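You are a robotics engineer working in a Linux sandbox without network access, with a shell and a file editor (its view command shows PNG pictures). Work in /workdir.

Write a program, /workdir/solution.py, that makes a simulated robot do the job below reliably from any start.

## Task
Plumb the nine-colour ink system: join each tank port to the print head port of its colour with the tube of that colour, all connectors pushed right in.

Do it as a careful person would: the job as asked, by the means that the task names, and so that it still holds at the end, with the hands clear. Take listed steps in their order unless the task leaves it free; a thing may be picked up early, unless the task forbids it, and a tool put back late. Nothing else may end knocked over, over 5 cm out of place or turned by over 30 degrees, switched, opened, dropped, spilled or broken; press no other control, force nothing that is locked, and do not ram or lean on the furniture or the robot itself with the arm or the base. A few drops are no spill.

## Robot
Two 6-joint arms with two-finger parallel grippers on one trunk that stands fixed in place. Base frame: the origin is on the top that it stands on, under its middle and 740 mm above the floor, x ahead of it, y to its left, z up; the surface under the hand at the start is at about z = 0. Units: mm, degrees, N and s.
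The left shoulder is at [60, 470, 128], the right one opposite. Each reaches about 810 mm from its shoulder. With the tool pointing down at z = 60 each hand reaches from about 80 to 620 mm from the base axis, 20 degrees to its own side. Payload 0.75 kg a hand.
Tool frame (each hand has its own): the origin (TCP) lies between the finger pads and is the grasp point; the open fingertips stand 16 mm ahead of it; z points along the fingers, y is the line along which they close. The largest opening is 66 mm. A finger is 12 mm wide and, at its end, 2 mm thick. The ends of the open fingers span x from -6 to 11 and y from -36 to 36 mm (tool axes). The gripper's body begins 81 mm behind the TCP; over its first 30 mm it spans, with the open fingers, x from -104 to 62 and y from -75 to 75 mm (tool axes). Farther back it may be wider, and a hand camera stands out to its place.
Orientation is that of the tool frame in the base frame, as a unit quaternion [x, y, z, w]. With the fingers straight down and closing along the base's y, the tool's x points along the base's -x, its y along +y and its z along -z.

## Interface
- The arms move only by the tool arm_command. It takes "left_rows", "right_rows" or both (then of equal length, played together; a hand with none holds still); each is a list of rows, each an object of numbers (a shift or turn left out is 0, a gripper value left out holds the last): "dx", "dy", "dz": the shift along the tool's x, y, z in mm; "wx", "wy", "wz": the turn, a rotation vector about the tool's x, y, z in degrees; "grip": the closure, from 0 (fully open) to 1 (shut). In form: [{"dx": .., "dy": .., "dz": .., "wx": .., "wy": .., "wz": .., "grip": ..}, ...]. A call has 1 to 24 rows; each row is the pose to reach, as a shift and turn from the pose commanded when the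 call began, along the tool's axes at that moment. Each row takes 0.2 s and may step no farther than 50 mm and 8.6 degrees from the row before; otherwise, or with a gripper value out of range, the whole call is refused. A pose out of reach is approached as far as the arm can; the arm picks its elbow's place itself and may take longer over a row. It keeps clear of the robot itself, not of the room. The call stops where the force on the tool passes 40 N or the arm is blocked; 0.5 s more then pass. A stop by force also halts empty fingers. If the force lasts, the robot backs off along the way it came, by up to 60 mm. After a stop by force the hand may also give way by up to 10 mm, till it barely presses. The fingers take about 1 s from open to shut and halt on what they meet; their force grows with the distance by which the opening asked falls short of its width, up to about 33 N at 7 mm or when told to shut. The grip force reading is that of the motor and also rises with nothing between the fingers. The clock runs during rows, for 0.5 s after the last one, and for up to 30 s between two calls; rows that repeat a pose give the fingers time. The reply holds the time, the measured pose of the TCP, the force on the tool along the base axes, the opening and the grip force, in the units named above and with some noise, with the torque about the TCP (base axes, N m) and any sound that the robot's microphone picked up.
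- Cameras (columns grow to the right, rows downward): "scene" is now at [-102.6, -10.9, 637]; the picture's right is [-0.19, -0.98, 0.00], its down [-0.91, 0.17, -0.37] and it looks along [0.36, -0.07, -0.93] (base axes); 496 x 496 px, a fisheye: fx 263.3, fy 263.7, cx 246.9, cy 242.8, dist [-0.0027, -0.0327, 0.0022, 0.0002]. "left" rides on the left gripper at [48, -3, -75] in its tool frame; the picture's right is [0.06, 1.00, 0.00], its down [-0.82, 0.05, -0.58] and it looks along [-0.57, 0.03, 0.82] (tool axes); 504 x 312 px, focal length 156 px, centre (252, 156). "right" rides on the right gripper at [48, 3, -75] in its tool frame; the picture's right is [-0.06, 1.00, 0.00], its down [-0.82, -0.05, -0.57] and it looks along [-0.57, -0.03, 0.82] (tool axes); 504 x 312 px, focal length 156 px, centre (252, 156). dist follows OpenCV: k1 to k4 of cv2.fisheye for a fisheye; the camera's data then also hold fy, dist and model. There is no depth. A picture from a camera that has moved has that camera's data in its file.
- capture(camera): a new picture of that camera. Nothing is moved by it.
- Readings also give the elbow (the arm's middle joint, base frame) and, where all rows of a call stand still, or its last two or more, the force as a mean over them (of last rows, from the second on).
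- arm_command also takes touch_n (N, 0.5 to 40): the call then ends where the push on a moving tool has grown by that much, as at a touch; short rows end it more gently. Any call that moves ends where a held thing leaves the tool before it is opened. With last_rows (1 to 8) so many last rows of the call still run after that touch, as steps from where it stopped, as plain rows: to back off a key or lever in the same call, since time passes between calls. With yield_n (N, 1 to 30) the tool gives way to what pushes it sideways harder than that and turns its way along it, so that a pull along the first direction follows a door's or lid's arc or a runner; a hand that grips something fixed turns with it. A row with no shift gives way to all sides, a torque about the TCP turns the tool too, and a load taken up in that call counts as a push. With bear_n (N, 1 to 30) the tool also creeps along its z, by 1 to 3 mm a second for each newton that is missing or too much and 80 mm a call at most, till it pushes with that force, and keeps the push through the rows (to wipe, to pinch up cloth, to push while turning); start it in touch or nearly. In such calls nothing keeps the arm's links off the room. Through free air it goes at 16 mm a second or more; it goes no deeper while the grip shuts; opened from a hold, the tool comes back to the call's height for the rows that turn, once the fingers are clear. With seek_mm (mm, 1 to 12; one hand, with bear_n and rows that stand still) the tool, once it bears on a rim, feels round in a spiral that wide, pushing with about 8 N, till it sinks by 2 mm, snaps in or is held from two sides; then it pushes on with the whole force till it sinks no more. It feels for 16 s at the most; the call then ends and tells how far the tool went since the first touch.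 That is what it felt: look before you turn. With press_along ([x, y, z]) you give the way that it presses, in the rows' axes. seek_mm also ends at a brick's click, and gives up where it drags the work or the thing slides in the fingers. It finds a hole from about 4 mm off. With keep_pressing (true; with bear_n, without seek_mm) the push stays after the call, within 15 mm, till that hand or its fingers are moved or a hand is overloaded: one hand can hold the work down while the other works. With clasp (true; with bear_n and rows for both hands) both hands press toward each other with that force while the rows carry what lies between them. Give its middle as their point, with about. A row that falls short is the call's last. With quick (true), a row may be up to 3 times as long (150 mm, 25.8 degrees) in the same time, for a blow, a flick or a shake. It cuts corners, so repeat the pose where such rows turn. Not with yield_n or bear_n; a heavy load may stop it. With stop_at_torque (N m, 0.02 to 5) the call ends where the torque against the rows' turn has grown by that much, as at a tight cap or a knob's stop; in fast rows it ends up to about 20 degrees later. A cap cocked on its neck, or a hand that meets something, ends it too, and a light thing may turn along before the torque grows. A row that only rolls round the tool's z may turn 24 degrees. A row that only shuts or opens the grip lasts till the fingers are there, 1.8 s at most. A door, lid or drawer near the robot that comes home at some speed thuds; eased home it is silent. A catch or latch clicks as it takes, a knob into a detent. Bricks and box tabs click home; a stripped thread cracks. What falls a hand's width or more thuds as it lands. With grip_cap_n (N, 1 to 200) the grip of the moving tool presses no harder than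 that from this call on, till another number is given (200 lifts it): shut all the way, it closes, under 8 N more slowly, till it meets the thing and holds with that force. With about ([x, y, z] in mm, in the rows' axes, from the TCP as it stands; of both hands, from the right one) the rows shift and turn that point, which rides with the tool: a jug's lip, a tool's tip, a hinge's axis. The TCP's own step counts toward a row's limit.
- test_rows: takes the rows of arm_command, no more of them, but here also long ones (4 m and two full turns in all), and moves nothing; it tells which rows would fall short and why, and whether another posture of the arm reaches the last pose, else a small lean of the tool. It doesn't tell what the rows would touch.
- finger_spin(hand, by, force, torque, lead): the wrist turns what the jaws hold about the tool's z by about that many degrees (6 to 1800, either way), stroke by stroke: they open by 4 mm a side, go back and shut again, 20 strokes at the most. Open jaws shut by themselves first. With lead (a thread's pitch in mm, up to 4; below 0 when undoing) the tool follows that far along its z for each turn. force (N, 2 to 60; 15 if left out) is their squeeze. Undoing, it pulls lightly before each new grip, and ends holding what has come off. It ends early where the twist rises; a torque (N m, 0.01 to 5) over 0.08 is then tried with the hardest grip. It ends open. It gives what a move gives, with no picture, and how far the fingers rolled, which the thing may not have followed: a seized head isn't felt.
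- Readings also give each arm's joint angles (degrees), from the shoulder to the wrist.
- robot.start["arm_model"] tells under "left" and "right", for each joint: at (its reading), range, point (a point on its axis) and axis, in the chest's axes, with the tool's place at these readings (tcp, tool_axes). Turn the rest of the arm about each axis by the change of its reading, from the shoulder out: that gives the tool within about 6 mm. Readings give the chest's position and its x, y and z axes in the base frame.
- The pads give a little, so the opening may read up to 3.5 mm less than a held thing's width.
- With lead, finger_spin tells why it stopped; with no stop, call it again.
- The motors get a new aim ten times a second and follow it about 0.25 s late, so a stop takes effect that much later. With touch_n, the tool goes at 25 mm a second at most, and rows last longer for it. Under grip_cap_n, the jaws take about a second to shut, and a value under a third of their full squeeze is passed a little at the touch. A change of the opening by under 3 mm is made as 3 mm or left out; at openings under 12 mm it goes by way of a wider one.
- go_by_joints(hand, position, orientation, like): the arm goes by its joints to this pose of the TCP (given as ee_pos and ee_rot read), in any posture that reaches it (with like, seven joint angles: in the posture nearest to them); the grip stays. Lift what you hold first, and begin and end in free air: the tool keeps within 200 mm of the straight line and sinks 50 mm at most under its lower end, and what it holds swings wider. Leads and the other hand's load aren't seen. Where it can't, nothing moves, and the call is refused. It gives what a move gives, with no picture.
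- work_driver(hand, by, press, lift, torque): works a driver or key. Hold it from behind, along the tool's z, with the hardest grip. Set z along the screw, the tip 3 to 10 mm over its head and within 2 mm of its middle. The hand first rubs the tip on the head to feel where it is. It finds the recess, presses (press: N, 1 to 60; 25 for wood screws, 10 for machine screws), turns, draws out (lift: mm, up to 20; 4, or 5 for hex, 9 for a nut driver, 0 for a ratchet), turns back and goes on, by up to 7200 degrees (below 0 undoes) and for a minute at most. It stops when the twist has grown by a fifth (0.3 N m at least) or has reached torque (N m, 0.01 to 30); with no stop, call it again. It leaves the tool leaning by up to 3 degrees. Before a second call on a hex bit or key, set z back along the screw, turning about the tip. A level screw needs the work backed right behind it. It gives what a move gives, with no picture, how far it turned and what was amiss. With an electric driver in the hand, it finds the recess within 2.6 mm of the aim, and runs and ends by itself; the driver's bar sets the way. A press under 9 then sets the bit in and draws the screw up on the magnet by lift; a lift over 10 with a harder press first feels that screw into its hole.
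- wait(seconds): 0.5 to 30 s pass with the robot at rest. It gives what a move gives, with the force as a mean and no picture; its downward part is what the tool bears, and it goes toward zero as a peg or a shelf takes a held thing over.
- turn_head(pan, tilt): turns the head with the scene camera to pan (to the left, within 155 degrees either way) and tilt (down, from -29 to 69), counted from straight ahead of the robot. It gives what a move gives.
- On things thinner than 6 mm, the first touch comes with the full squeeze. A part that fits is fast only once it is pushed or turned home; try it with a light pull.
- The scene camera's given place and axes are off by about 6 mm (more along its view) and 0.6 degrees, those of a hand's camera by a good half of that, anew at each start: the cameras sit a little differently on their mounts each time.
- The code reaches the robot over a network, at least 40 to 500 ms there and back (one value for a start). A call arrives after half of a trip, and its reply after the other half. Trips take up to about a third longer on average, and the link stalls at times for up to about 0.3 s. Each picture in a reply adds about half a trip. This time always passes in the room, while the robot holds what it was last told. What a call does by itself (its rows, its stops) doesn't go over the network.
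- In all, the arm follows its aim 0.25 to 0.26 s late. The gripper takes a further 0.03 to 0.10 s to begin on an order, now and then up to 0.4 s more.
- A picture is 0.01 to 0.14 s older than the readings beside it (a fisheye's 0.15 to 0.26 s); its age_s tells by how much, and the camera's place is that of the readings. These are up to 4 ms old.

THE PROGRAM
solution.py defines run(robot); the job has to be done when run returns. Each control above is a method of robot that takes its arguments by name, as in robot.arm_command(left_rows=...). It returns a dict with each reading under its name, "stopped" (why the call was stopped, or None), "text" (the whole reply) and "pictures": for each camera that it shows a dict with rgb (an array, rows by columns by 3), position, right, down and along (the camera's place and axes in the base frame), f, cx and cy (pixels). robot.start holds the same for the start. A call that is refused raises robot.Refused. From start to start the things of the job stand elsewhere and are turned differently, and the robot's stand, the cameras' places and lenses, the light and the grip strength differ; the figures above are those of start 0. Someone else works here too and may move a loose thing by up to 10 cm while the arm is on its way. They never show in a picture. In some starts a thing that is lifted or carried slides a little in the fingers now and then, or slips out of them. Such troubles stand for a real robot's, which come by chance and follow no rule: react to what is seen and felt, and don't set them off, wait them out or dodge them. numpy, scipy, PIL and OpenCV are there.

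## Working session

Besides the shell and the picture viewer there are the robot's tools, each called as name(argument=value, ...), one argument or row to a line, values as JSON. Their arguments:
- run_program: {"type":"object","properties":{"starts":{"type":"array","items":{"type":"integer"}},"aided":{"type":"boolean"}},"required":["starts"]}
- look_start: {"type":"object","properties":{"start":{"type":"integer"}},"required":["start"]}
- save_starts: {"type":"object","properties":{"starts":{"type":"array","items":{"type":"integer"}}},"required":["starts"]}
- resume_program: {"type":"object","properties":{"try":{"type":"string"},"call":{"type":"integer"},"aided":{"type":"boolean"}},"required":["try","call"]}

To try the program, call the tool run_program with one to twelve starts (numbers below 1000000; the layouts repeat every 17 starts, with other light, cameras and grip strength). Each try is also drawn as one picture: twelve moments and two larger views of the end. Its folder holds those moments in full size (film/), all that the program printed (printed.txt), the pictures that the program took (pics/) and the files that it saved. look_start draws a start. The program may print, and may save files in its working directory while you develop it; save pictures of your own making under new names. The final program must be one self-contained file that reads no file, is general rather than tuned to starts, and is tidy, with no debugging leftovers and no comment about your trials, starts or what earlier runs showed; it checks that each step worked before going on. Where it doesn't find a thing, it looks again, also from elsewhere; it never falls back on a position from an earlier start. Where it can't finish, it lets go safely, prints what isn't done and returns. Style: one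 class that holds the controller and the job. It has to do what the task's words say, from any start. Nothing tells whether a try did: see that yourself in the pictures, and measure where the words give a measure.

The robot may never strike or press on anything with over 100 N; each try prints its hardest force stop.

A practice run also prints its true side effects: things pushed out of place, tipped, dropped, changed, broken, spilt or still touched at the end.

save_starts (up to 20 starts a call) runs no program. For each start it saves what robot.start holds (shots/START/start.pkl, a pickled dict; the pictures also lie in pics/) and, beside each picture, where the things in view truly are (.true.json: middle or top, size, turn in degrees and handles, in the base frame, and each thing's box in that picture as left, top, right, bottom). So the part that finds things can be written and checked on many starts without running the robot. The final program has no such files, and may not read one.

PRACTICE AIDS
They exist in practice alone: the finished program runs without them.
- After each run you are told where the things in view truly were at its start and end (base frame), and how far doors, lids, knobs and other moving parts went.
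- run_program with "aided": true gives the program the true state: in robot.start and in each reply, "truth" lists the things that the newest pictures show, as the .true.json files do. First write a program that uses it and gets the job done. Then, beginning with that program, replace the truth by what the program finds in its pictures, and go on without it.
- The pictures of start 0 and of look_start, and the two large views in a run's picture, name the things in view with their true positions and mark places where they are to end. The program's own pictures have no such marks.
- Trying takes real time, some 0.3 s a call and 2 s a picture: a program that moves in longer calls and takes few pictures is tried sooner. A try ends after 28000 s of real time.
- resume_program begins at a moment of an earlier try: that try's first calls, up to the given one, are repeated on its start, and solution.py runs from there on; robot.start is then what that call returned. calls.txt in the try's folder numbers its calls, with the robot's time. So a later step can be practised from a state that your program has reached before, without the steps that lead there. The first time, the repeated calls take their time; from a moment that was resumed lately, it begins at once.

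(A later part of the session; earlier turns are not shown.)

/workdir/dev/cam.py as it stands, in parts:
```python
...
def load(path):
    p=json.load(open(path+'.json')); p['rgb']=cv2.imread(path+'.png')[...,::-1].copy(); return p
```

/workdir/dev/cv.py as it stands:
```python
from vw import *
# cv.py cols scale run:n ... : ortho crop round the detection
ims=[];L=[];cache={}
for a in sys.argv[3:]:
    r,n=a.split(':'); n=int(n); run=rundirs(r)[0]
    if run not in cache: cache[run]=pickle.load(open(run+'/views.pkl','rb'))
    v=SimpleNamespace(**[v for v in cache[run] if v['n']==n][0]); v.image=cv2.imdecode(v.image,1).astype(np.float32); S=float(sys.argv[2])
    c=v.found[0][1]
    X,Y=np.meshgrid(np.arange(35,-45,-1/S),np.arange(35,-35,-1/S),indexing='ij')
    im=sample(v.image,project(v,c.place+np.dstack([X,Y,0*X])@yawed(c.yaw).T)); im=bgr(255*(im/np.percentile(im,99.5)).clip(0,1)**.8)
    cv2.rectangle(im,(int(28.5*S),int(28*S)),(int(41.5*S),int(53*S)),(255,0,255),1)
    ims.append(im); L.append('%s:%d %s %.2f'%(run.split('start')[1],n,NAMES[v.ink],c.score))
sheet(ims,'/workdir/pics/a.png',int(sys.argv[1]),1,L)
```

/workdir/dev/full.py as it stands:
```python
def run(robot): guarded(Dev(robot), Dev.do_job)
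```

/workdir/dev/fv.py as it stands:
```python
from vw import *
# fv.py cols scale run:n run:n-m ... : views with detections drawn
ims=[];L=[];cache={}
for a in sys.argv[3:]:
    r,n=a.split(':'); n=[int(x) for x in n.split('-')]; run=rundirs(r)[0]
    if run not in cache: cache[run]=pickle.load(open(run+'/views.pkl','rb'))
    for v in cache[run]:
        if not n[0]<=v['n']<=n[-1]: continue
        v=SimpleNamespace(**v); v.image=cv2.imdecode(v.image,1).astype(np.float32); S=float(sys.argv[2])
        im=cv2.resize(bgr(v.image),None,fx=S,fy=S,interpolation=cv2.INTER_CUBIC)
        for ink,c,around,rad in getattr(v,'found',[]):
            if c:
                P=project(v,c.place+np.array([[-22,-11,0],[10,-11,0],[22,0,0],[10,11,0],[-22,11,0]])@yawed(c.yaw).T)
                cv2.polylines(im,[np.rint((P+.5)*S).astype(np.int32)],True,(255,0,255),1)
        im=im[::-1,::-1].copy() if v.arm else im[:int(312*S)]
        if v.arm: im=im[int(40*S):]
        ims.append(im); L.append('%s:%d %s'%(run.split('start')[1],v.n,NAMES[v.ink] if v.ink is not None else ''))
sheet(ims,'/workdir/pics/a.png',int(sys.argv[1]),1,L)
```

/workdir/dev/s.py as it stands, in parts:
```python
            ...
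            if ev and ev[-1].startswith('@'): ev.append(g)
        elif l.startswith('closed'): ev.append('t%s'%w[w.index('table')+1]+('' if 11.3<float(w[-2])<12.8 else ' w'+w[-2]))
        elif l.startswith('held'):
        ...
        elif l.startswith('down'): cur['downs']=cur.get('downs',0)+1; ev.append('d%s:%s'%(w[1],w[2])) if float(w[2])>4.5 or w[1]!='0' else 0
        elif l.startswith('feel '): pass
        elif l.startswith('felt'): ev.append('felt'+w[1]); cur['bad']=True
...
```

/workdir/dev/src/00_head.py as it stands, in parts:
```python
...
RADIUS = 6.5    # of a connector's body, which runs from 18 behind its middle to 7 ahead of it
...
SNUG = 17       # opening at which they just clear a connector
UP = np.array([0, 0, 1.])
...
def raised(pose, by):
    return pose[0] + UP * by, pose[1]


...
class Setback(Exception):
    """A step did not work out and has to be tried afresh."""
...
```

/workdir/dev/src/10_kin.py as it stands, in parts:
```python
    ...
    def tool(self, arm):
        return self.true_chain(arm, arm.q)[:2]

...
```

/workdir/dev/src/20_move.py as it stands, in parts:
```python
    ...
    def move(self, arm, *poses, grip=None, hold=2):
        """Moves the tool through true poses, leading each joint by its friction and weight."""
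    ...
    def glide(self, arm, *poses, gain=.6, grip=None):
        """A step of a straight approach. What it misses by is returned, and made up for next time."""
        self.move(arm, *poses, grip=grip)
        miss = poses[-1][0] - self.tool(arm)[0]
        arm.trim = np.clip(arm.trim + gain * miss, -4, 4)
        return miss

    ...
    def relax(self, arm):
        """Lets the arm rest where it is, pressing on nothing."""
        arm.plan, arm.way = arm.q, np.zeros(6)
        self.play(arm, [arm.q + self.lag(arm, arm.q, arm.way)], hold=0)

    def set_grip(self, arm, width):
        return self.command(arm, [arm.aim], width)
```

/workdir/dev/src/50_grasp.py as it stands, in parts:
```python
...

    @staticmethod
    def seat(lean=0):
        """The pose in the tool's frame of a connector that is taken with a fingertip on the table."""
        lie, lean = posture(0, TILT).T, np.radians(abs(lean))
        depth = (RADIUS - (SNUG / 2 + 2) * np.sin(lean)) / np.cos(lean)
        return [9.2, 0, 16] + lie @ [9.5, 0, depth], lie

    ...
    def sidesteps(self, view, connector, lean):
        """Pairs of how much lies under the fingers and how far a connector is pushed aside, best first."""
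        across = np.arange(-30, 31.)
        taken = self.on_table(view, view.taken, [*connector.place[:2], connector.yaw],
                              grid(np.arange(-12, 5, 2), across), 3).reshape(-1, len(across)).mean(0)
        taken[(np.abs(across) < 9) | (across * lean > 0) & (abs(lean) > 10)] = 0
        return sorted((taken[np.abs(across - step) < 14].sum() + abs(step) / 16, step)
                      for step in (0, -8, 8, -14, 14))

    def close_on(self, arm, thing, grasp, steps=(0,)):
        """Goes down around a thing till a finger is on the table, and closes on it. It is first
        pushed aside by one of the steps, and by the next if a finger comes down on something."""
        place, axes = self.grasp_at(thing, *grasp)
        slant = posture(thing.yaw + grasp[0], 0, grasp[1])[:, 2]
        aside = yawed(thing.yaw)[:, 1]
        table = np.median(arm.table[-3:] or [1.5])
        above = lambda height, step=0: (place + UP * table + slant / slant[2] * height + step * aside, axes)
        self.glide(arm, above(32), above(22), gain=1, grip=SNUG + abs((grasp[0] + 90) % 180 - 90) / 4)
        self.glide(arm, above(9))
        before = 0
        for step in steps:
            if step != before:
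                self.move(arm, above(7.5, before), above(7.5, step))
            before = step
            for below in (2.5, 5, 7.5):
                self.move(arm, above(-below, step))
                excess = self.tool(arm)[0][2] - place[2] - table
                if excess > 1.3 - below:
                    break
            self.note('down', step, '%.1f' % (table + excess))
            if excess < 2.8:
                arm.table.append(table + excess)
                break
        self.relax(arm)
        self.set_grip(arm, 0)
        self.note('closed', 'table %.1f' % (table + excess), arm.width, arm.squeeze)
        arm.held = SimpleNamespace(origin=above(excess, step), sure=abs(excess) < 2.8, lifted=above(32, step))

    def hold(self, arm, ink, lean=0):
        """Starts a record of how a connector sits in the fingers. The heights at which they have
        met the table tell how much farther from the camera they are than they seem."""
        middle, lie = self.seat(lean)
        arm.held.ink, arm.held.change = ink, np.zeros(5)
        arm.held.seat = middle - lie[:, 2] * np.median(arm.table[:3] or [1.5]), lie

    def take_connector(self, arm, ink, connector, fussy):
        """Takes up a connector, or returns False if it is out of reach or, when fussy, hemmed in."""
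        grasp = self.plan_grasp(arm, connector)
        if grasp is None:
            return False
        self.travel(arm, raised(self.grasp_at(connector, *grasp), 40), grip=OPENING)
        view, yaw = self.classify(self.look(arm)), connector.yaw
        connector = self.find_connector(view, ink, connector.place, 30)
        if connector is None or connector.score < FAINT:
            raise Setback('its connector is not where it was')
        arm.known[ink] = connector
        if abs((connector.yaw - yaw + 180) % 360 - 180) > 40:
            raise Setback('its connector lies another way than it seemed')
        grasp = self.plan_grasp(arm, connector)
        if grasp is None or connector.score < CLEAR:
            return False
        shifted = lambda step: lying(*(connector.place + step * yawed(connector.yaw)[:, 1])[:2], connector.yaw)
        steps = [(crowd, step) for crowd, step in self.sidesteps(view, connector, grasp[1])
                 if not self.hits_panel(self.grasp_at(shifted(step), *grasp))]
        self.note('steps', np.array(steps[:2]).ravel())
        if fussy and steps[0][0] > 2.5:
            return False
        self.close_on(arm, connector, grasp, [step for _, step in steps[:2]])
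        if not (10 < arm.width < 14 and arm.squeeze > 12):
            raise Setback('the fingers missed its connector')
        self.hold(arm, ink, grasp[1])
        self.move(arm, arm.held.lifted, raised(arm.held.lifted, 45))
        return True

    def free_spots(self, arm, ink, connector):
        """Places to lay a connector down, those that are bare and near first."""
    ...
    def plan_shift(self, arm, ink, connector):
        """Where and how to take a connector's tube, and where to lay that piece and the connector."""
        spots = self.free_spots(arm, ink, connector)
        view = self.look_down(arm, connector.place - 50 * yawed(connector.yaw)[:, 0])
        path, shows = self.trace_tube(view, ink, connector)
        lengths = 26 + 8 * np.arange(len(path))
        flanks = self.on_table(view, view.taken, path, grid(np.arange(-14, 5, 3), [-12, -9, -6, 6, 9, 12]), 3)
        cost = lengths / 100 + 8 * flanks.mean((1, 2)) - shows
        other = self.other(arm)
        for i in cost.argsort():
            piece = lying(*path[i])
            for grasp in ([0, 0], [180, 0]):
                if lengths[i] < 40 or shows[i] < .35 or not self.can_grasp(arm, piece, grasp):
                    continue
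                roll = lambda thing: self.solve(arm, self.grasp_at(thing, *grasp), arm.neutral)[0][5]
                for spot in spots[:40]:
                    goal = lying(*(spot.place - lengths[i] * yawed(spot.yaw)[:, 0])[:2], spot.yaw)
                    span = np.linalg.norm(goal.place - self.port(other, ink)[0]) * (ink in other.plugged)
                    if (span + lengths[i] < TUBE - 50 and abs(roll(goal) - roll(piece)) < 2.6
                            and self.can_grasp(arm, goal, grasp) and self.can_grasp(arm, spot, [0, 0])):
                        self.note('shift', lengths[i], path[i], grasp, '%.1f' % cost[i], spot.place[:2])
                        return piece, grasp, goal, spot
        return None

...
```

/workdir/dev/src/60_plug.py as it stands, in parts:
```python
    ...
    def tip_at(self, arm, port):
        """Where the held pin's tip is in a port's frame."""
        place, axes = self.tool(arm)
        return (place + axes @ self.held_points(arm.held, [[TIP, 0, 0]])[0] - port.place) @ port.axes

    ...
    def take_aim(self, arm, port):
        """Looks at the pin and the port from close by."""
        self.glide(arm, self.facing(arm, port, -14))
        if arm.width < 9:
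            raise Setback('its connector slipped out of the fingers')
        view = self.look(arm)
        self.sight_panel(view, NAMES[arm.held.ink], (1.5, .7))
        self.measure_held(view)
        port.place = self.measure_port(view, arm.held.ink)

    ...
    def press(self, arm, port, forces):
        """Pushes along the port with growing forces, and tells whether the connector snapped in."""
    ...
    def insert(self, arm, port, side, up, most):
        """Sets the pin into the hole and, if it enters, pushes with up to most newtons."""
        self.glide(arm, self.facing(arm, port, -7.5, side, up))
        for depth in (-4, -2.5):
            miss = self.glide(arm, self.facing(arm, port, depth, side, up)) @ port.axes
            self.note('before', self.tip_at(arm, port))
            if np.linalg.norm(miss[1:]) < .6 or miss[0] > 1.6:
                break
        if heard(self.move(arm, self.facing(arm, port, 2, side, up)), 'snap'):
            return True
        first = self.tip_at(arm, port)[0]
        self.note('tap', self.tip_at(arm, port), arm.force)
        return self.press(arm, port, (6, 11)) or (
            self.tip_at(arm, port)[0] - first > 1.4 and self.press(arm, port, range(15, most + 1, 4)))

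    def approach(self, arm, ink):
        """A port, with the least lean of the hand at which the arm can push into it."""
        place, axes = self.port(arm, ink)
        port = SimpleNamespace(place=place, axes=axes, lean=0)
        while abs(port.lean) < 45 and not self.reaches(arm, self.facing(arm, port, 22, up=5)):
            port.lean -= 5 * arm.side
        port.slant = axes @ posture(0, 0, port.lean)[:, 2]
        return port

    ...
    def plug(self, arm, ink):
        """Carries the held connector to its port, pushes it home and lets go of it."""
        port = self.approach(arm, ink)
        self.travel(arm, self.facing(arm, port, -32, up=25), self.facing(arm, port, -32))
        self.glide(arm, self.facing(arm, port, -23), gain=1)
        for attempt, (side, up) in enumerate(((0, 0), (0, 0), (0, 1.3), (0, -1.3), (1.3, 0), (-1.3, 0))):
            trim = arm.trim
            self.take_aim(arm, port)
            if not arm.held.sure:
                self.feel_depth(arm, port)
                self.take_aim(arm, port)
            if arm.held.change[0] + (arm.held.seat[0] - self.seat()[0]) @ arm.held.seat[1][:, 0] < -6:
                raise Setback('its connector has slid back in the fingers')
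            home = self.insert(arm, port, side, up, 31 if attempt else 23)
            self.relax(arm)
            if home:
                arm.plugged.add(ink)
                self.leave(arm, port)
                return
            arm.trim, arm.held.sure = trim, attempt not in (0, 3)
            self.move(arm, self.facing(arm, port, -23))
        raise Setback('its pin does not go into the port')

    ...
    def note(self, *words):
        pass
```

View /workdir/pics/a.png

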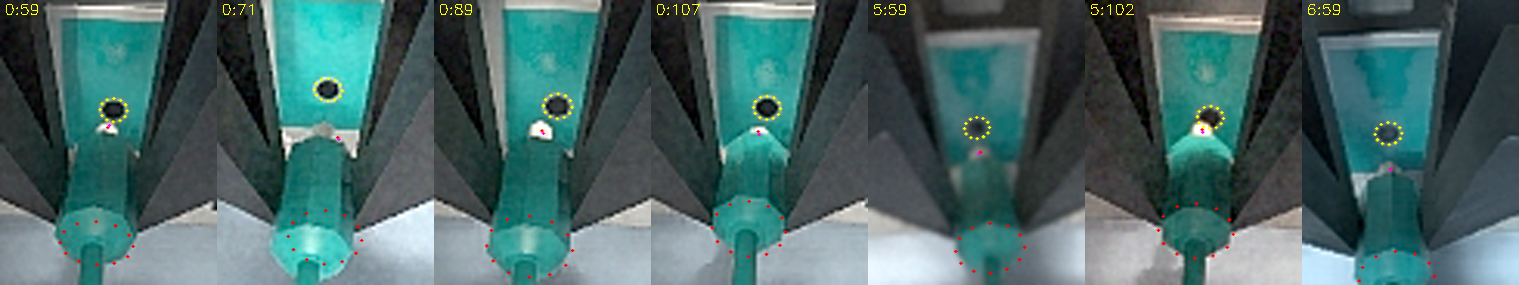

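```bash
cd /workdir/dev; python3 - <<'E'
import json,glob,re
for s in (0,1,2,4,5,6):
    T=json.load(open(glob.glob('/workdir/shots/%d/pics/*scene*.true.json'%s)[0])); T=T['things'] if isinstance(T,dict) else T
    print(s,[(t['centre'],t.get('turn')) for t in T if t['name']=='teal tube connector'])
E
python3 s.py '022*' full | grep teal | cut -c1-160; python3 fv.py 3 1 022_start0:49 022_start5:75 022_start6:74;  cp ../pics/a.png ../pics/b.png; python3 cv.py 7 2.6 022_start0:49 022_start0:96 022_start5:49 022_start5:75 022_start6:49 022_start6:74 022_start6:91
```

```text
0 []
1 []
2 []
4 []
5 []
6 []
45 L teal @49(1.31 441 355 94) g[0,-18] t0.6 h(0.5 0.7 9.9) tap2.5 p11:4.1 h(1.7 0.1 0.2) felt7.8 h(-1.4 3.1 0.6) !89 its connector has slid back in the fingers
45 L teal @49(1.43 466 378 86) g[0,-18] t3.2 h(2.9 0.3 0.1) tap1.1 p11:5.6 SNAP19:12.
71 R teal @75(1.47 444 -179 -90) g[0,12] t2.7 h(-0.4 0. -0.7) tap0.3 p11:4.8 SNAP15:10.1
45 L teal @49(1.42 423 441 88) g[0,-6] st(0.5 -8) d-8:2.8 t2.8 h(-0.4 0.1 -0.4) tap1.9 p11:6.4 SNAP19:11.9
72 R teal @76(1.49 458 -151 -93) g[0,18] t-0.1 h(-1.8 -0. -0.7) tap0.3 p11:3.9 SNAP19:10.3
45 L teal @49(1.43 440 370 90) g[0,-12] t2.4 h(3.5 0.3 0.1) tap1. p11:5.4 SNAP19:10.4
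70 R teal @74(1.41 456 -179 -85) g[8,6] t0.7 h(1.4 0.1 0.1) tap0.9 p11:4.9 SNAP19:10.8
45 R teal @49(1.49 452 -123 -90) g[0,18] t2.0 h(0.3 0. -0.8) tap1.2 p11:6.2 SNAP19:11.6
71 L teal @75(1.34 467 457 93) g[-8,-24] t1.6 <81 stopped in row 4 (left hand): the held thing left the tool; the comman> !86 its connector slipped out of the f
45 R teal @49(1.41 458 -217 -89) g[0,18] t0.7 h(-2.2 -0.1 -1.) tap0.4 p11:3.7 SNAP19:9.5
70 L teal @74(1.43 471 394 104) g[-24,-24] t3.0 w11.2 <80 stopped in row 3 (left hand): the held thing left the tool; the comman> !85 its connector slipped out 
```

View /workdir/pics/b.png

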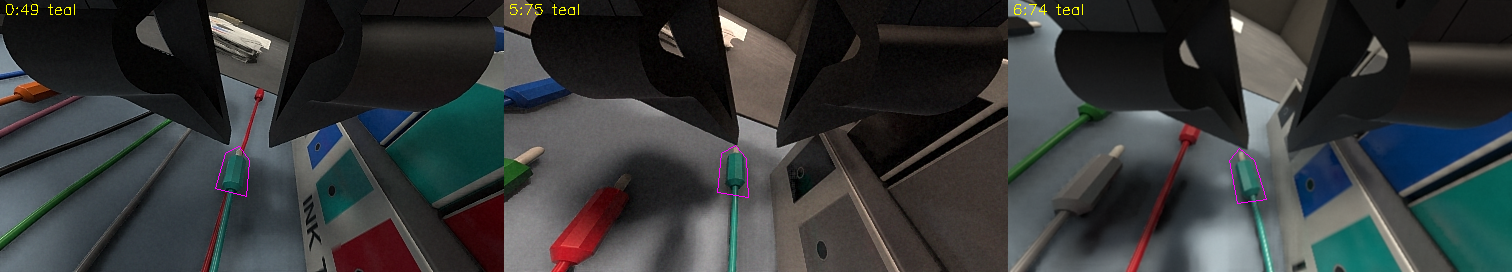

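View /workdir/pics/a.png

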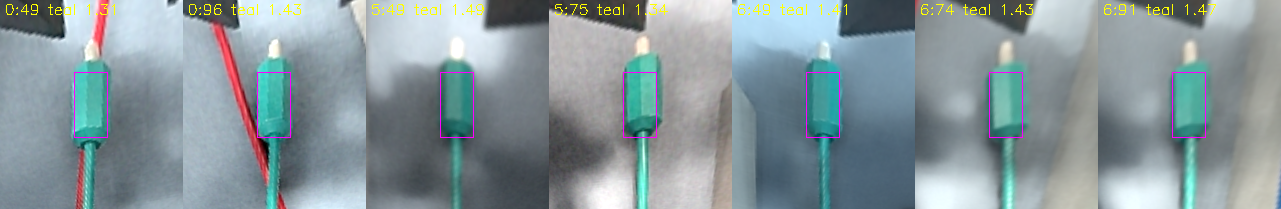

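```bash
cd /workdir/dev; cat > t20.py <<'E'
import re,glob,sys,numpy as np
np.set_printoptions(precision=1,suppress=True,linewidth=200)
R=[]
for r in sorted(glob.glob('/workdir/runs/'+sys.argv[1])):
    cur=None
    for l in open(r+'/notes.txt'):
        if not l.startswith('> '): continue
        w=l.split(); v=[float(x) for x in re.findall(r'-?\d+\.?\d*',l)][1:]
        if w[2]=='held': held=v
        if w[2]=='found' and w[3]=='200' and w[4]!='None': f0=v[2:]
        if w[2]=='found' and w[3]=='30' and w[4]!='None': f1=v[2:]
        if w[2]=='tap': cur=dict(r=r[-2:],n=w[1],tap=v[0],p={},ok=False,held=held,d=(complex(*f1[:2])-complex(*f0[:2]))*np.exp(-1j*np.radians(f1[2]))); R.append(cur)
        if w[2]=='push' and cur: cur['p'][int(v[0])]=v[1]; cur['ok']|=w[-1]=='True'
G=[c for c in R if c['ok'] and 11 in c['p']]
A=np.array([[c['tap'],c['p'][6]-c['tap'],c['p'][11]-c['p'][6],c['p'][11]-c['tap'],c['p'].get(15,99)-c['p'][11],*c['held'],c['d'].real,c['d'].imag] for c in G])
print(len(G),'tap p6-tap p11-p6 p11-tap p15-p11 along across up pitch yaw ev ev dalong dacross'); print(np.percentile(A,[0,3,10,50,90,97,100],axis=0))
for c in R:
    if not c['ok']: print(c['r'],c['n'],c['tap'],c['p'],c['held'],np.round(c['d'],1))
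E
python3 t20.py '02[02]*'
```

```text
154 tap p6-tap p11-p6 p11-tap p15-p11 along across up pitch yaw ev ev dalong dacross
[[ -1.8   0.5   0.3   1.1  -2.8  -3.8  -0.3  -0.2  -3.6  -1.7  41.   60.   -2.1  -3. ]
 [ -0.3   0.9   1.3   2.3   0.9  -2.9  -0.3  -0.1  -1.5  -0.9  67.2  71.6  -2.   -1.7]
 [  0.2   1.2   1.8   3.4   1.4  -2.1  -0.2  -0.1  -0.9  -0.6  76.3  90.3  -1.1  -1. ]
 [  1.1   1.8   2.6   4.3   2.6  -0.1   0.1   0.1  -0.2   0.  131.5 114.    0.1   0. ]
 [  1.9   2.4   3.1   5.3   4.7   2.1   0.4   0.4   0.7   0.5 180.  141.7   2.    1.7]
 [  2.1   3.1   3.3   5.7   5.2   2.6   0.5   4.6   1.    0.7 198.4 157.8   4.    2.2]
 [  2.4   3.9   5.6   6.9   5.9   4.5   0.6   7.6   2.2   1.3 227.  171.    6.1   2.3]]
t0 450 3.3 {6: 4.2, 11: 9.0, 15: 13.2, 19: 13.3, 23: 13.3, 27: 13.2} [-4.3, 0.4, -0.2, -6.8, 1.3, 149.0, 129.0] (-1-0j)
t2 193 2.0 {6: 4.6, 11: 4.9, 15: 5.1, 19: 6.4, 23: 8.4, 27: 9.7} [3.0, 0.6, 0.5, 1.0, -6.8, 25.0, 86.0] (1+0j)
t2 223 -1.6 {6: 0.5, 11: 1.4, 15: 2.1, 19: 2.8, 23: 3.0, 27: 3.3} [-3.9, 0.1, -0.2, -4.0, 0.2, 141.0, 159.0] (-0.9-3j)
t4 259 2.6 {6: 2.9, 11: 2.9, 15: 3.1, 19: 3.1, 23: 3.4, 27: 4.3} [4.0, -0.3, 0.5, 0.8, -0.2, 104.0, 100.0] (4.7+3.5j)
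t4 293 1.8 {6: 7.8, 11: 8.1, 15: 8.1, 19: 8.1, 23: 8.3, 27: 11.5} [8.7, -0.4, 0.0, -0.6, -0.4, 64.0, 93.0] (-1.9+6.1j)
t4 323 2.2 {6: 7.0, 11: 7.0, 15: 7.1, 19: 7.1, 23: 7.9, 27: 9.5} [6.9, -0.4, 0.4, 0.8, -0.6, 98.0, 96.0] (-1+1.7j)
t4 405 2.0 {6: 4.4, 11: 4.3, 15: 4.6, 19: 5.0, 23: 5.2, 27: 6.0} [1.0, -0.2, 5.4, 6.0, -0.1, 115.0, 95.0] (6+1.9j)
t4 455 2.2 {6: 3.6, 11: 3.6, 15: 3.7, 19: 4.9, 23: 6.9, 27: 18.3} [0.3, 0.7, -0.0, -2.3, 1.7, 130.0, 100.0] (-0.1+1j)
t4 591 1.6 {6: 1.6, 11: 1.6} [1.5, -0.2, 4.1, -0.4, 0.6, 142.0, 109.0] (3+2.1j)
t4 707 2.5 {6: 6.2, 11: 6.4, 15: 6.3, 19: 6.3, 23: 6.6, 27: 7.0} [6.4, 0.5, 0.3, -1.5, 7.0, 26.0, 94.0] (-1.6-1.2j)
t4 737 -11.3 {6: -10.7, 11: -10.3} [-3.1, -3.1, -0.1, -1.1, -8.7, 52.0, 99.0] (-0.6+0.8j)
t4 747 0.7 {6: 2.1, 11: 3.6, 15: 3.9, 19: 4.7, 23: 5.5, 27: 14.4, 17: 4.3, 22: 4.7, 32: 14.1} [-1.6, -0.1, 0.1, 0.8, -4.5, 24.0, 85.0] (-0.6+0.8j)
t4 769 1.4 {6: 9.7, 11: 11.8, 15: 17.1, 19: 17.3, 23: 17.8, 27: 14.2, 17: 14.0, 22: 14.5, 32: 15.0} [2.3, -0.3, 0.1, -1.0, -0.4, 48.0, 93.0] (-0.6+0.8j)
t4 792 1.3 {6: 9.7, 11: 8.1, 15: 11.3, 19: 11.5, 23: 11.4, 27: 11.6, 17: 9.2, 22: 10.1, 32: 11.0} [-4.2, 1.6, -0.2, -1.6, -0.3, 41.0, 63.0] (-0.6+0.8j)
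t4 814 0.8 {6: 6.3, 11: 12.0, 15: 8.7, 19: 9.8, 23: 10.6, 27: 14.5, 17: 12.7, 22: 13.4, 32: 14.6} [-3.8, 0.0, -0.2, -2.1, -0.1, 37.0, 57.0] (-0.6+0.8j)
t4 837 1.0 {6: 8.6, 11: 9.1, 15: 10.1, 19: 10.1, 23: 10.1, 27: 9.7, 17: 9.7, 22: 9.7, 32: 9.5} [-5.2, 0.5, -0.1, -0.7, -0.1, 36.0, 76.0] (-0.6+0.8j)
t0 62 2.5 {6: 4.0, 11: 4.1, 15: 4.3, 19: 4.3, 23: 5.9} [0.5, 0.6, 0.7, 9.9, -0.9, 164.0, 109.0] (5-0.3j)
t2 524 1.6 {6: 1.6, 11: 1.6} [0.6, -0.1, 0.1, -0.6, -0.0, 126.0, 108.0] (1.6+2.3j)
```

```bash
cd /workdir/dev; ls ../shots/0/pics; python3 - <<'E'
import json,glob,re
T=json.load(open(glob.glob('/workdir/shots/0/pics/*scene*.true.json')[0])); T=T['things'] if isinstance(T,dict) else T
print([t['name'] for t in T][:60]); print(T[1])
for s in range(17):
    S={}
    for f in glob.glob('/workdir/shots/%d/pics/*.true.json'%s):
        T=json.load(open(f)); T=T['things'] if isinstance(T,dict) else T
        for t in T:
            if 'connector' in t['name']: S[t['name'].split()[0],tuple(t['centre'])]=t
    print(s,len(S),[(k[0],*map(int,k[1])) for k in S if k[1][0]>435 or k[1][2]>7.5])
E
```

```text
000_left.json
000_left.png
000_left.true.json
000_right.json
000_right.png
000_right.true.json
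000_scene.json
000_scene.png
000_scene.true.json
['yellow ink tube', 'yellow tube connector', 'yellow tube connector', 'blue ink tube', 'blue tube connector', 'blue tube connector', 'orange ink tube', 'orange tube connector', 'orange tube connector', 'black ink tube', 'black tube connector', 'black tube connector', 'pink ink tube', 'pink tube connector', 'pink tube connector', 'green ink tube']
{'name': 'yellow tube connector', 'centre': [150.0, 356.0, 6.0], 'size': [14.0, 14.0, 36.0], 'yaw': 6.0, 'tilt': 90, 'foot_top_z': [-3.0, 16.0], 'box': [93, 259, 104, 267]}
0 10 []
1 10 []
2 10 []
3 10 []
4 10 [('orange', 268, 402, 10)]
5 10 []
6 10 []
7 10 []
8 10 [('pink', 250, 352, 8)]
9 10 []
10 10 [('pink', 221, 341, 10)]
11 9 []
12 10 [('orange', 256, 385, 11)]
13 10 []
14 10 []
15 10 []
16 10 []
```

```bash
cd /workdir/dev; python3 - <<'E'
p='src/50_grasp.py'; s=open(p).read()
s=s.replace("depth = (RADIUS - (SNUG / 2 + 2) * np.sin(lean)) / np.cos(lean)","depth = (RADIUS - 8 * np.sin(lean)) / np.cos(lean)")
a=s.index("        table = np.median(arm.table[-3:] or [1.5])\n        above ="); b=s.index("    def hold(self")
s=s[:a]+'''        table = np.median(arm.table[-3:] or [1.5])
        opening = SNUG + abs((grasp[0] + 90) % 180 - 90) / 4
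        stand = (opening - 12) / 2 * abs(np.sin(np.radians(grasp[1])))  # a leaning hand sinks as it closes
        above = lambda height, step=0: (
            place + UP * table + slant / slant[2] * (height + stand) + step * aside, axes)
        self.glide(arm, above(32), above(22), gain=1, grip=opening)
        self.glide(arm, above(9))
        before = 0
        for step in steps:
            if step != before:
                self.move(arm, above(7.5, before), above(7.5, step))
            before = step
            for below in (2.5, 5, 7.5):
                self.move(arm, above(-below, step))
                excess = self.tool(arm)[0][2] - place[2] - table - stand
                if excess > 1.3 - below:
                    break
            self.note('down', step, '%.1f' % (table + excess))
            if excess < 2.8:
                arm.table.append(table + excess)
                break
        if grasp[1]:
            self.move(arm, above(excess - stand - 2 - 4 * (thing.width < 12) * abs(grasp[1]) / 50, step), hold=0)
        else:
            self.relax(arm)
        self.set_grip(arm, 0)
        self.note('closed', 'table %.1f' % (table + excess), '%.1f' % (self.tool(arm)[0][2] - place[2]), arm.width, arm.squeeze)
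        arm.held = SimpleNamespace(origin=above(excess, step), sure=abs(excess) < 2.8, lifted=above(32, step))

'''.replace(" - 4 * (thing.width < 12) * abs(grasp[1]) / 50","")+s[b:]
s=s.replace("abs(step) / 16, step)","abs(step) / 8, step)").replace("steps[0][0] > 2.5","steps[0][0] > 3")
s=s.replace("""        self.move(arm, arm.held.lifted, raised(arm.held.lifted, 45))
        return True
""","""        self.move(arm, arm.held.lifted, raised(arm.held.lifted, 45))
        self.check_hold(arm)
        return True
""")
s=s.replace("""    def take_connector(self""","""    @staticmethod
    def check_hold(arm):
        if arm.width < 9:
            raise Setback('its connector slipped out of the fingers')

    def take_connector(self""")
s=s.replace("for grasp in ([0, 0], [180, 0]):","for grasp in ([0, 0], [180, 0], [0, -15 * arm.side]):")
open(p,'w').write(s)
p='src/60_plug.py'; s=open(p).read()
s=s.replace("""        if arm.width < 9:
            raise Setback('its connector slipped out of the fingers')
""","""        self.check_hold(arm)
""")
a=s.index("        first = self.tip_at(arm, port)[0]"); b=s.index("    def approach(")
s=s[:a]+'''        self.note('tap', self.tip_at(arm, port), arm.force)
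        depths = [self.tip_at(arm, port)[0]]
        for force in (6, 11):
            if self.press(arm, port, [force]):
                return True
            depths.append(self.tip_at(arm, port)[0])
        entered = depths[2] > min(depths[1] + .9, depths[0] + 2.5)
        return entered and self.press(arm, port, range(15, most + 1, 4))

'''+s[b:]
s=s.replace("""            if not arm.held.sure:
""","""            if not arm.held.sure or attempt == 0 and (np.abs(arm.held.change) > [5, 2, 2, 4, 4]).any():
""")
open(p,'w').write(s)
p='s.py'; s=open(p).read()
s=s.replace("""ev.append('t%s'%w[w.index('table')+1]+""","""ev.append('t%s'%w[w.index('table')+1]+('/'+w[3] if len(w)>5 and ev[-1].startswith(('g','d')) else '')+""")
s=s.replace("""        elif l.startswith('feel '): pass""","""        elif l.startswith(('feel ','sight failed')): pass""")
open(p,'w').write(s)
E
python3 build.py full.py && python3 -c "
import sys; sys.path.insert(0,'/workdir'); import solution"
```

```text
(no output)
```

run_program(
  starts=[0,5,6,7,9,11,13,15],
)

```text
start 0: the program ran to its end; ended at 668 s after 441 calls; force stops 0; side effects: tb red tube is still touched; picture: runs/023_start0/film.png
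truly, at the start (base frame, mm): yellow ink tube middle [183.0, 65.0, 3.0]; yellow tube connector middle [150.0, 356.0, 6.0], turned 6.0 degrees; yellow tube connector middle [215.0, -226.0, 6.0], turned 6.0 degrees; blue ink tube middle [237.0, 171.0, 3.0]; blue tube connector middle [241.0, 464.0, 6.0], turned -1.0 degrees; blue tube connector middle [233.0, -122.0, 6.0], turned -1.0 degrees; orange ink tube middle [278.0, 75.0, 3.0]; orange tube connector middle [276.0, 368.0, 6.0], turned 0.0 degrees; orange tube connector middle [279.0, -218.0, 6.0], turned 0.0 degrees; black ink tube middle [310.0, 134.0, 3.0]; black tube connector middle [366.0, 418.0, 6.0], turned -22.0 degrees; black tube connector middle [300.0, -158.0, 6.0], turned 0.0 degrees; pink ink tube middle [306.0, 186.0, 3.0]; pink tube connector middle [283.0, 478.0, 6.0], turned 5.0 degrees; pink tube connector middle [318.0, -107.0, 6.0], turned 2.0 degrees; green ink tube middle [357.0, 117.0, 3.0]
truly, at the end (base frame, mm): yellow ink tube middle [287.0, 50.0, 12.0]; yellow tube connector middle [487.0, 219.0, 40.0], turned -89.0 degrees; yellow tube connector middle [211.0, -217.0, 6.0], turned 1.0 degrees; blue ink tube middle [307.0, 180.0, 9.0]; blue tube connector middle [488.0, 371.0, 40.0], turned -90.0 degrees; blue tube connector middle [231.0, -94.0, 7.0], turned -3.0 degrees; orange ink tube middle [308.0, 27.0, 10.0]; orange tube connector middle [487.0, 181.0, 40.0], turned -86.0 degrees; orange tube connector middle [280.0, -241.0, 6.0], turned -1.0 degrees; black ink tube middle [343.0, 231.0, 9.0]; black tube connector middle [298.0, -53.0, 6.0], turned 0.0 degrees; pink ink tube middle [328.0, 113.0, 10.0]; pink tube connector middle [321.0, -155.0, 6.0], turned 0.0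 degrees; green ink tube middle [362.0, 60.0, 10.0]; green tube connector middle [487.0, 143.0, 40.0], turned -92.0 degrees; green tube connector middle [352.0, -194.0, 7.0], turned -12.0 degrees
Not done: the black tube is not in its print head port; a pose is out of reach
Not done: the grey tube is not in its print head port; a pose is out of reach
Not done: the blue tube is not in its print head port; a pose is out of reach
Not done: the red tube is not in its print head port; a pose is out of reach
Not done: the pink tube is not in its print head port; a pose is out of reach
Not done: the yellow tube is not in its print head port; a pose is out of reach
Not done: the orange tube is not in its print head port; a pose is out of reach
Not done: the green tube is not in its print head port; a pose is out of reach

start 5: the program ran to its end; ended at 890 s after 572 calls; force stops 0; side effects: none; picture: runs/023_start5/film.png
truly, at the start (base frame, mm): yellow ink tube middle [227.0, 45.0, 3.0]; yellow tube connector middle [174.0, 332.0, 6.0], turned 8.0 degrees; yellow tube connector middle [273.0, -245.0, 6.0], turned 10.0 degrees; blue ink tube middle [274.0, 197.0, 4.0]; blue tube connector middle [328.0, 484.0, 6.0], turned -9.0 degrees; blue tube connector middle [234.0, -93.0, 7.0], turned -11.0 degrees; orange ink tube middle [205.0, 170.0, 3.0]; orange tube connector middle [228.0, 461.0, 6.0], turned 0.0 degrees; orange tube connector middle [163.0, -119.0, 6.0], turned -7.0 degrees; black ink tube middle [287.0, 135.0, 3.0]; black tube connector middle [284.0, 428.0, 6.0], turned -4.0 degrees; black tube connector middle [293.0, -158.0, 6.0], turned 1.0 degrees; pink ink tube middle [330.0, 108.0, 3.0]; pink tube connector middle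 [330.0, 401.0, 6.0], turned 0.0 degrees; pink tube connector middle [330.0, -185.0, 6.0], turned 0.0 degrees; green ink tube middle [360.0, 132.0, 3.0]
truly, at the end (base frame, mm): yellow ink tube middle [357.0, 48.0, 18.0]; yellow tube connector middle [487.0, 219.0, 40.0], turned -88.0 degrees; blue ink tube middle [384.0, 172.0, 23.0]; blue tube connector middle [488.0, 371.0, 40.0], turned -90.0 degrees; orange ink tube middle [374.0, 9.0, 21.0]; orange tube connector middle [488.0, 181.0, 40.0], turned -91.0 degrees; orange tube connector middle [488.0, -200.0, 40.0], turned -90.0 degrees; black ink tube middle [385.0, 224.0, 22.0]; black tube connector middle [487.0, 10.0, 40.0], turned 92.0 degrees; pink ink tube middle [385.0, 45.0, 17.0]; pink tube connector middle [488.0, 257.0, 40.0], turned -89.0 degrees; green ink tube middle [353.0, 7.0, 15.0]; green tube connector middle [488.0, 143.0, 40.0], turned -90.0 degrees; grey ink tube middle [379.0, 206.0, 14.0]; grey tube connector middle [488.0, 40.0, 40.0], turned 90.0 degrees; red ink tube middle [383.0, 108.0, 15.0]
All nine tubes are plugged in at both ends.

start 6: the program ran to its end; ended at 1075 s after 623 calls; force stops 1, the hardest at 40 N; side effects: none; picture: runs/023_start6/film.png
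truly, at the start (base frame, mm): yellow ink tube middle [217.0, 28.0, 3.0]; yellow tube connector middle [173.0, 317.0, 6.0], turned 7.0 degrees; yellow tube connector middle [261.0, -262.0, 6.0], turned 9.0 degrees; blue ink tube middle [241.0, 132.0, 4.0]; blue tube connector middle [242.0, 425.0, 6.0], turned 0.0 degrees; blue tube connector middle [236.0, -161.0, 7.0], turned -8.0 degrees; orange ink tube middle [255.0, 185.0, 3.0]; orange tube connector middle [223.0, 475.0, 7.0], turned 4.0 degrees; orange tube connector middle [273.0, -107.0, 6.0], turned 5.0 degrees; black ink tube middle [226.0, 188.0, 4.0]; black tube connector middle [265.0, 477.0, 6.0], turned -3.0 degrees; black tube connector middle [184.0, -102.0, 6.0], turned -4.0 degrees; pink ink tube middle [305.0, 89.0, 3.0]; pink tube connector middle [328.0, 381.0, 6.0], turned -5.0 degrees; pink tube connector middle [281.0, -203.0, 6.0], turned -5.0 degrees; green ink tube middle [360.0, 132.0, 3.0]
truly, at the end (base frame, mm): yellow ink tube middle [353.0, 65.0, 20.0]; yellow tube connector middle [488.0, 219.0, 40.0], turned -87.0 degrees; blue ink tube middle [385.0, 166.0, 22.0]; blue tube connector middle [487.0, 371.0, 40.0], turned -89.0 degrees; orange ink tube middle [376.0, 6.0, 18.0]; orange tube connector middle [488.0, -200.0, 40.0], turned 89.0 degrees; black ink tube middle [386.0, 218.0, 23.0]; pink ink tube middle [384.0, 44.0, 19.0]; green ink tube middle [355.0, 10.0, 13.0]; green tube connector middle [488.0, 143.0, 40.0], turned -87.0 degrees; grey ink tube middle [382.0, 206.0, 14.0]; grey tube connector middle [488.0, 409.0, 40.0], turned -88.0 degrees; grey tube connector middle [487.0, 40.0, 40.0], turned 82.0 degrees; red ink tube middle [387.0, 110.0, 15.0];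 red tube connector middle [488.0, 295.0, 40.0], turned -88.0 degrees; teal ink tube middle [365.0, 155.0, 15.0]
All nine tubes are plugged in at both ends.

start 7: the program ran to its end; ended at 934 s after 671 calls; force stops 0; side effects: none; picture: runs/023_start7/film.png
truly, at the start (base frame, mm): yellow ink tube middle [260.0, 81.0, 3.0]; yellow tube connector middle [215.0, 371.0, 7.0], turned -172.0 degrees; yellow tube connector middle [316.0, -206.0, 7.0], turned 10.0 degrees; blue ink tube middle [188.0, 205.0, 3.0]; blue tube connector middle [214.0, 496.0, 7.0], turned -1.0 degrees; blue tube connector middle [157.0, -87.0, 6.0], turned -6.0 degrees; orange ink tube middle [228.0, 262.0, 3.0]; orange tube connector middle [279.0, 550.0, 6.0], turned -8.0 degrees; orange tube connector middle [175.0, -27.0, 6.0], turned -10.0 degrees; black ink tube middle [265.0, 202.0, 4.0]; black tube connector middle [197.0, 480.0, 7.0], turned 22.0 degrees; black tube connector middle [252.0, -86.0, 7.0], turned -26.0 degrees; pink ink tube middle [321.0, 167.0, 3.0]; pink tube connector middle [316.0, 460.0, 6.0], turned 1.0 degrees; pink tube connector middle [327.0, -126.0, 6.0], turned 1.0 degrees; green ink tube middle [406.0, 93.0, 3.0]
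truly, at the end (base frame, mm): yellow ink tube middle [372.0, 119.0, 19.0]; yellow tube connector middle [488.0, 269.0, 40.0], turned 89.0 degrees; blue ink tube middle [381.0, 207.0, 21.0]; blue tube connector middle [488.0, 421.0, 40.0], turned -90.0 degrees; orange ink tube middle [392.0, 77.0, 23.0]; orange tube connector middle [488.0, 231.0, 40.0], turned -90.0 degrees; black ink tube middle [394.0, 260.0, 24.0]; black tube connector middle [488.0, 497.0, 40.0], turned -89.0 degrees; pink ink tube middle [385.0, 95.0, 18.0]; pink tube connector middle [488.0, 307.0, 40.0], turned -89.0 degrees; green ink tube middle [373.0, 83.0, 14.0]; green tube connector middle [488.0, 193.0, 40.0], turned -89.0 degrees; grey ink tube middle [383.0, 227.0, 8.0]; grey tube connector middle [487.0, 459.0, 40.0], turned -88.0 degrees; grey tube connector middle [371.0, -62.0, 7.0], turned 1.0 degrees; red ink tube middle [381.0, 145.0, 14.0]
Not done: the grey tube is not in its print head port; its connector is not where it was

start 9: the program ran to its end; ended at 1820 s after 1200 calls; force stops 1, the hardest at 40 N; side effects: none; picture: runs/023_start9/film.png
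truly, at the start (base frame, mm): yellow ink tube middle [173.0, 125.0, 3.0]; yellow tube connector middle [182.0, 418.0, 6.0], turned -2.0 degrees; yellow tube connector middle [164.0, -168.0, 6.0], turned 1.0 degrees; blue ink tube middle [204.0, 189.0, 3.0]; blue tube connector middle [229.0, 481.0, 6.0], turned -6.0 degrees; blue tube connector middle [209.0, -101.0, 6.0], turned 13.0 degrees; orange ink tube middle [267.0, 97.0, 3.0]; orange tube connector middle [266.0, 390.0, 6.0], turned 0.0 degrees; orange tube connector middle [268.0, -196.0, 6.0], turned 0.0 degrees; black ink tube middle [345.0, 197.0, 3.0]; black tube connector middle [394.0, 486.0, 6.0], turned -10.0 degrees; black tube connector middle [296.0, -92.0, 6.0], turned -8.0 degrees; pink ink tube middle [317.0, 110.0, 3.0]; pink tube connector middle [317.0, 403.0, 6.0], turned 0.0 degrees; pink tube connector middle [315.0, -183.0, 6.0], turned -1.0 degrees; green ink tube middle [356.0, 161.0, 3.0]
truly, at the end (base frame, mm): yellow ink tube middle [353.0, 73.0, 18.0]; yellow tube connector middle [488.0, 219.0, 40.0], turned -89.0 degrees; blue ink tube middle [381.0, 162.0, 19.0]; orange ink tube middle [370.0, -6.0, 16.0]; orange tube connector middle [488.0, 181.0, 40.0], turned -87.0 degrees; orange tube connector middle [488.0, -200.0, 40.0], turned -92.0 degrees; black ink tube middle [391.0, 224.0, 15.0]; pink ink tube middle [386.0, 43.0, 17.0]; pink tube connector middle [488.0, 257.0, 40.0], turned -87.0 degrees; green ink tube middle [361.0, 24.0, 13.0]; green tube connector middle [488.0, 143.0, 40.0], turned -89.0 degrees; grey ink tube middle [379.0, 167.0, 16.0]; grey tube connector middle [488.0, 409.0, 40.0], turned -89.0 degrees; grey tube connector middle [332.0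, -95.0, 10.0], turned -152.0 degrees; red ink tube middle [396.0, 99.0, 14.0]; red tube connector middle [488.0, 295.0, 40.0], turned -90.0 degrees
Not done: the grey tube is not in its print head port; its connector lies another way than it seemed

start 11: the program ran to its end; ended at 887 s after 614 calls; force stops 0; side effects: none; picture: runs/023_start11/film.png
truly, at the start (base frame, mm): yellow ink tube middle [195.0, 169.0, 3.0]; yellow tube connector middle [202.0, -122.0, 6.0], turned -2.0 degrees; blue ink tube middle [232.0, 72.0, 3.0]; blue tube connector middle [235.0, -221.0, 6.0], turned 1.0 degrees; orange ink tube middle [198.0, 155.0, 3.0]; orange tube connector middle [139.0, -132.0, 6.0], turned -11.0 degrees; black ink tube middle [292.0, 134.0, 3.0]; black tube connector middle [297.0, 427.0, 6.0], turned -1.0 degrees; black tube connector middle [286.0, -159.0, 6.0], turned -1.0 degrees; pink ink tube middle [321.0, 64.0, 3.0]; pink tube connector middle [331.0, 356.0, 6.0], turned -2.0 degrees; pink tube connector middle [311.0, -229.0, 6.0], turned -2.0 degrees; green ink tube middle [358.0, 179.0, 3.0]; green tube connector middle [352.0, 472.0, 6.0], turned 1.0 degrees; green tube connector middle [364.0, -114.0, 6.0], turned 1.0 degrees; grey ink tube middle [382.0, 90.0, 3.0]
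truly, at the end (base frame, mm): yellow ink tube middle [353.0, 75.0, 18.0]; yellow tube connector middle [488.0, 219.0, 40.0], turned -89.0 degrees; blue ink tube middle [381.0, 159.0, 22.0]; blue tube connector middle [488.0, 371.0, 40.0], turned -91.0 degrees; orange ink tube middle [370.0, -5.0, 18.0]; orange tube connector middle [488.0, 181.0, 40.0], turned -89.0 degrees; black ink tube middle [388.0, 226.0, 20.0]; pink ink tube middle [385.0, 44.0, 19.0]; pink tube connector middle [488.0, 257.0, 40.0], turned 91.0 degrees; green ink tube middle [357.0, 11.0, 13.0]; green tube connector middle [488.0, 143.0, 40.0], turned -89.0 degrees; grey ink tube middle [378.0, 202.0, 14.0]; grey tube connector middle [488.0, 409.0, 40.0], turned -90.0 degrees; grey tube connector middle [488.0, 40.0, 40.0], turned 90.0 degrees; red ink tube middle [383.0, 107.0, 14.0]; red tube connector middle [488.0, 295.0, 40.0], turned -87.0 degrees
All nine tubes are plugged in at both ends.

start 13: the program ran to its end; ended at 1170 s after 771 calls; force stops 0; side effects: none; picture: runs/023_start13/film.png
truly, at the start (base frame, mm): yellow ink tube middle [170.0, 188.0, 3.0]; yellow tube connector middle [177.0, 481.0, 6.0], turned -1.0 degrees; yellow tube connector middle [164.0, -105.0, 6.0], turned -1.0 degrees; blue ink tube middle [220.0, 158.0, 3.0]; blue tube connector middle [214.0, 451.0, 6.0], turned 1.0 degrees; blue tube connector middle [226.0, -135.0, 6.0], turned 1.0 degrees; orange ink tube middle [276.0, 33.0, 3.0]; orange tube connector middle [255.0, 325.0, 6.0], turned 4.0 degrees; orange tube connector middle [300.0, -259.0, 6.0], turned 5.0 degrees; black ink tube middle [299.0, 95.0, 3.0]; black tube connector middle [296.0,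 388.0, 6.0], turned 0.0 degrees; black tube connector middle [314.0, -197.0, 6.0], turned 6.0 degrees; pink ink tube middle [350.0, 40.0, 3.0]; pink tube connector middle [334.0, 332.0, 6.0], turned 3.0 degrees; pink tube connector middle [365.0, -253.0, 6.0], turned 5.0 degrees; green ink tube middle [341.0, 216.0, 4.0]
truly, at the end (base frame, mm): yellow ink tube middle [354.0, 66.0, 18.0]; yellow tube connector middle [488.0, 219.0, 40.0], turned -91.0 degrees; blue ink tube middle [380.0, 161.0, 23.0]; blue tube connector middle [487.0, 371.0, 40.0], turned -90.0 degrees; orange ink tube middle [372.0, -4.0, 18.0]; orange tube connector middle [488.0, 181.0, 40.0], turned -89.0 degrees; orange tube connector middle [488.0, -200.0, 40.0], turned 92.0 degrees; black ink tube middle [398.0, 208.0, 29.0]; pink ink tube middle [383.0, 44.0, 20.0]; pink tube connector middle [488.0, 257.0, 40.0], turned -92.0 degrees; green ink tube middle [377.0, 29.0, 14.0]; green tube connector middle [488.0, 143.0, 40.0], turned -91.0 degrees; grey ink tube middle [380.0, 205.0, 16.0]; grey tube connector middle [488.0, 409.0, 40.0], turned 89.0 degrees; grey tube connector middle [488.0, 40.0, 40.0], turned 91.0 degrees; red ink tube middle [383.0, 106.0, 15.0]
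All nine tubes are plugged in at both ends.

start 15: the program ran to its end; ended at 1811 s after 1160 calls; force stops 6, the hardest at 46 N; side effects: none; picture: runs/023_start15/film.png
truly, at the start (base frame, mm): yellow ink tube middle [227.0, 12.0, 3.0]; yellow tube connector middle [234.0, 304.0, 6.0], turned -12.0 degrees; yellow tube connector middle [244.0, -280.0, 6.0], turned 4.0 degrees; blue ink tube middle [191.0, 139.0, 3.0]; blue tube connector middle [192.0, 432.0, 6.0], turned 1.0 degrees; blue tube connector middle [188.0, -154.0, 6.0], turned 0.0 degrees; orange ink tube middle [171.0, 205.0, 3.0]; orange tube connector middle [211.0, 493.0, 6.0], turned -3.0 degrees; orange tube connector middle [158.0, -85.0, 6.0], turned -4.0 degrees; black ink tube middle [280.0, 149.0, 3.0]; black tube connector middle [260.0, 441.0, 6.0], turned 4.0 degrees; black tube connector middle [316.0, -141.0, 7.0], turned 9.0 degrees; pink ink tube middle [303.0, 66.0, 3.0]; pink tube connector middle [321.0, 358.0, 6.0], turned -4.0 degrees; pink tube connector middle [284.0, -227.0, 6.0], turned -4.0 degrees; green ink tube middle [359.0, 158.0, 3.0]
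truly, at the end (base frame, mm): yellow ink tube middle [354.0, 65.0, 15.0]; yellow tube connector middle [488.0, 219.0, 40.0], turned -88.0 degrees; blue ink tube middle [383.0, 149.0, 22.0]; blue tube connector middle [488.0, 371.0, 40.0], turned -89.0 degrees; orange ink tube middle [386.0, 17.0, 24.0]; orange tube connector middle [488.0, 181.0, 40.0], turned -89.0 degrees; black ink tube middle [391.0, 223.0, 18.0]; black tube connector middle [488.0, 447.0, 40.0], turned -89.0 degrees; pink ink tube middle [395.0, 57.0, 20.0]; pink tube connector middle [488.0, 257.0, 40.0], turned -89.0 degrees; green ink tube middle [366.0, 33.0, 13.0]; green tube connector middle [488.0, 143.0, 40.0], turned -88.0 degrees; grey ink tube middle [383.0, 221.0, 15.0]; grey tube connector middle [485.0, 409.0, 40.0], turned -90.0 degrees; red ink tube middle [397.0, 135.0, 16.0]; red tube connector middle [425.0, 385.0, 9.0], turned -77.0 degrees
Not done: the red tube is not in its tank port; its connector has slid back in the fingers
```

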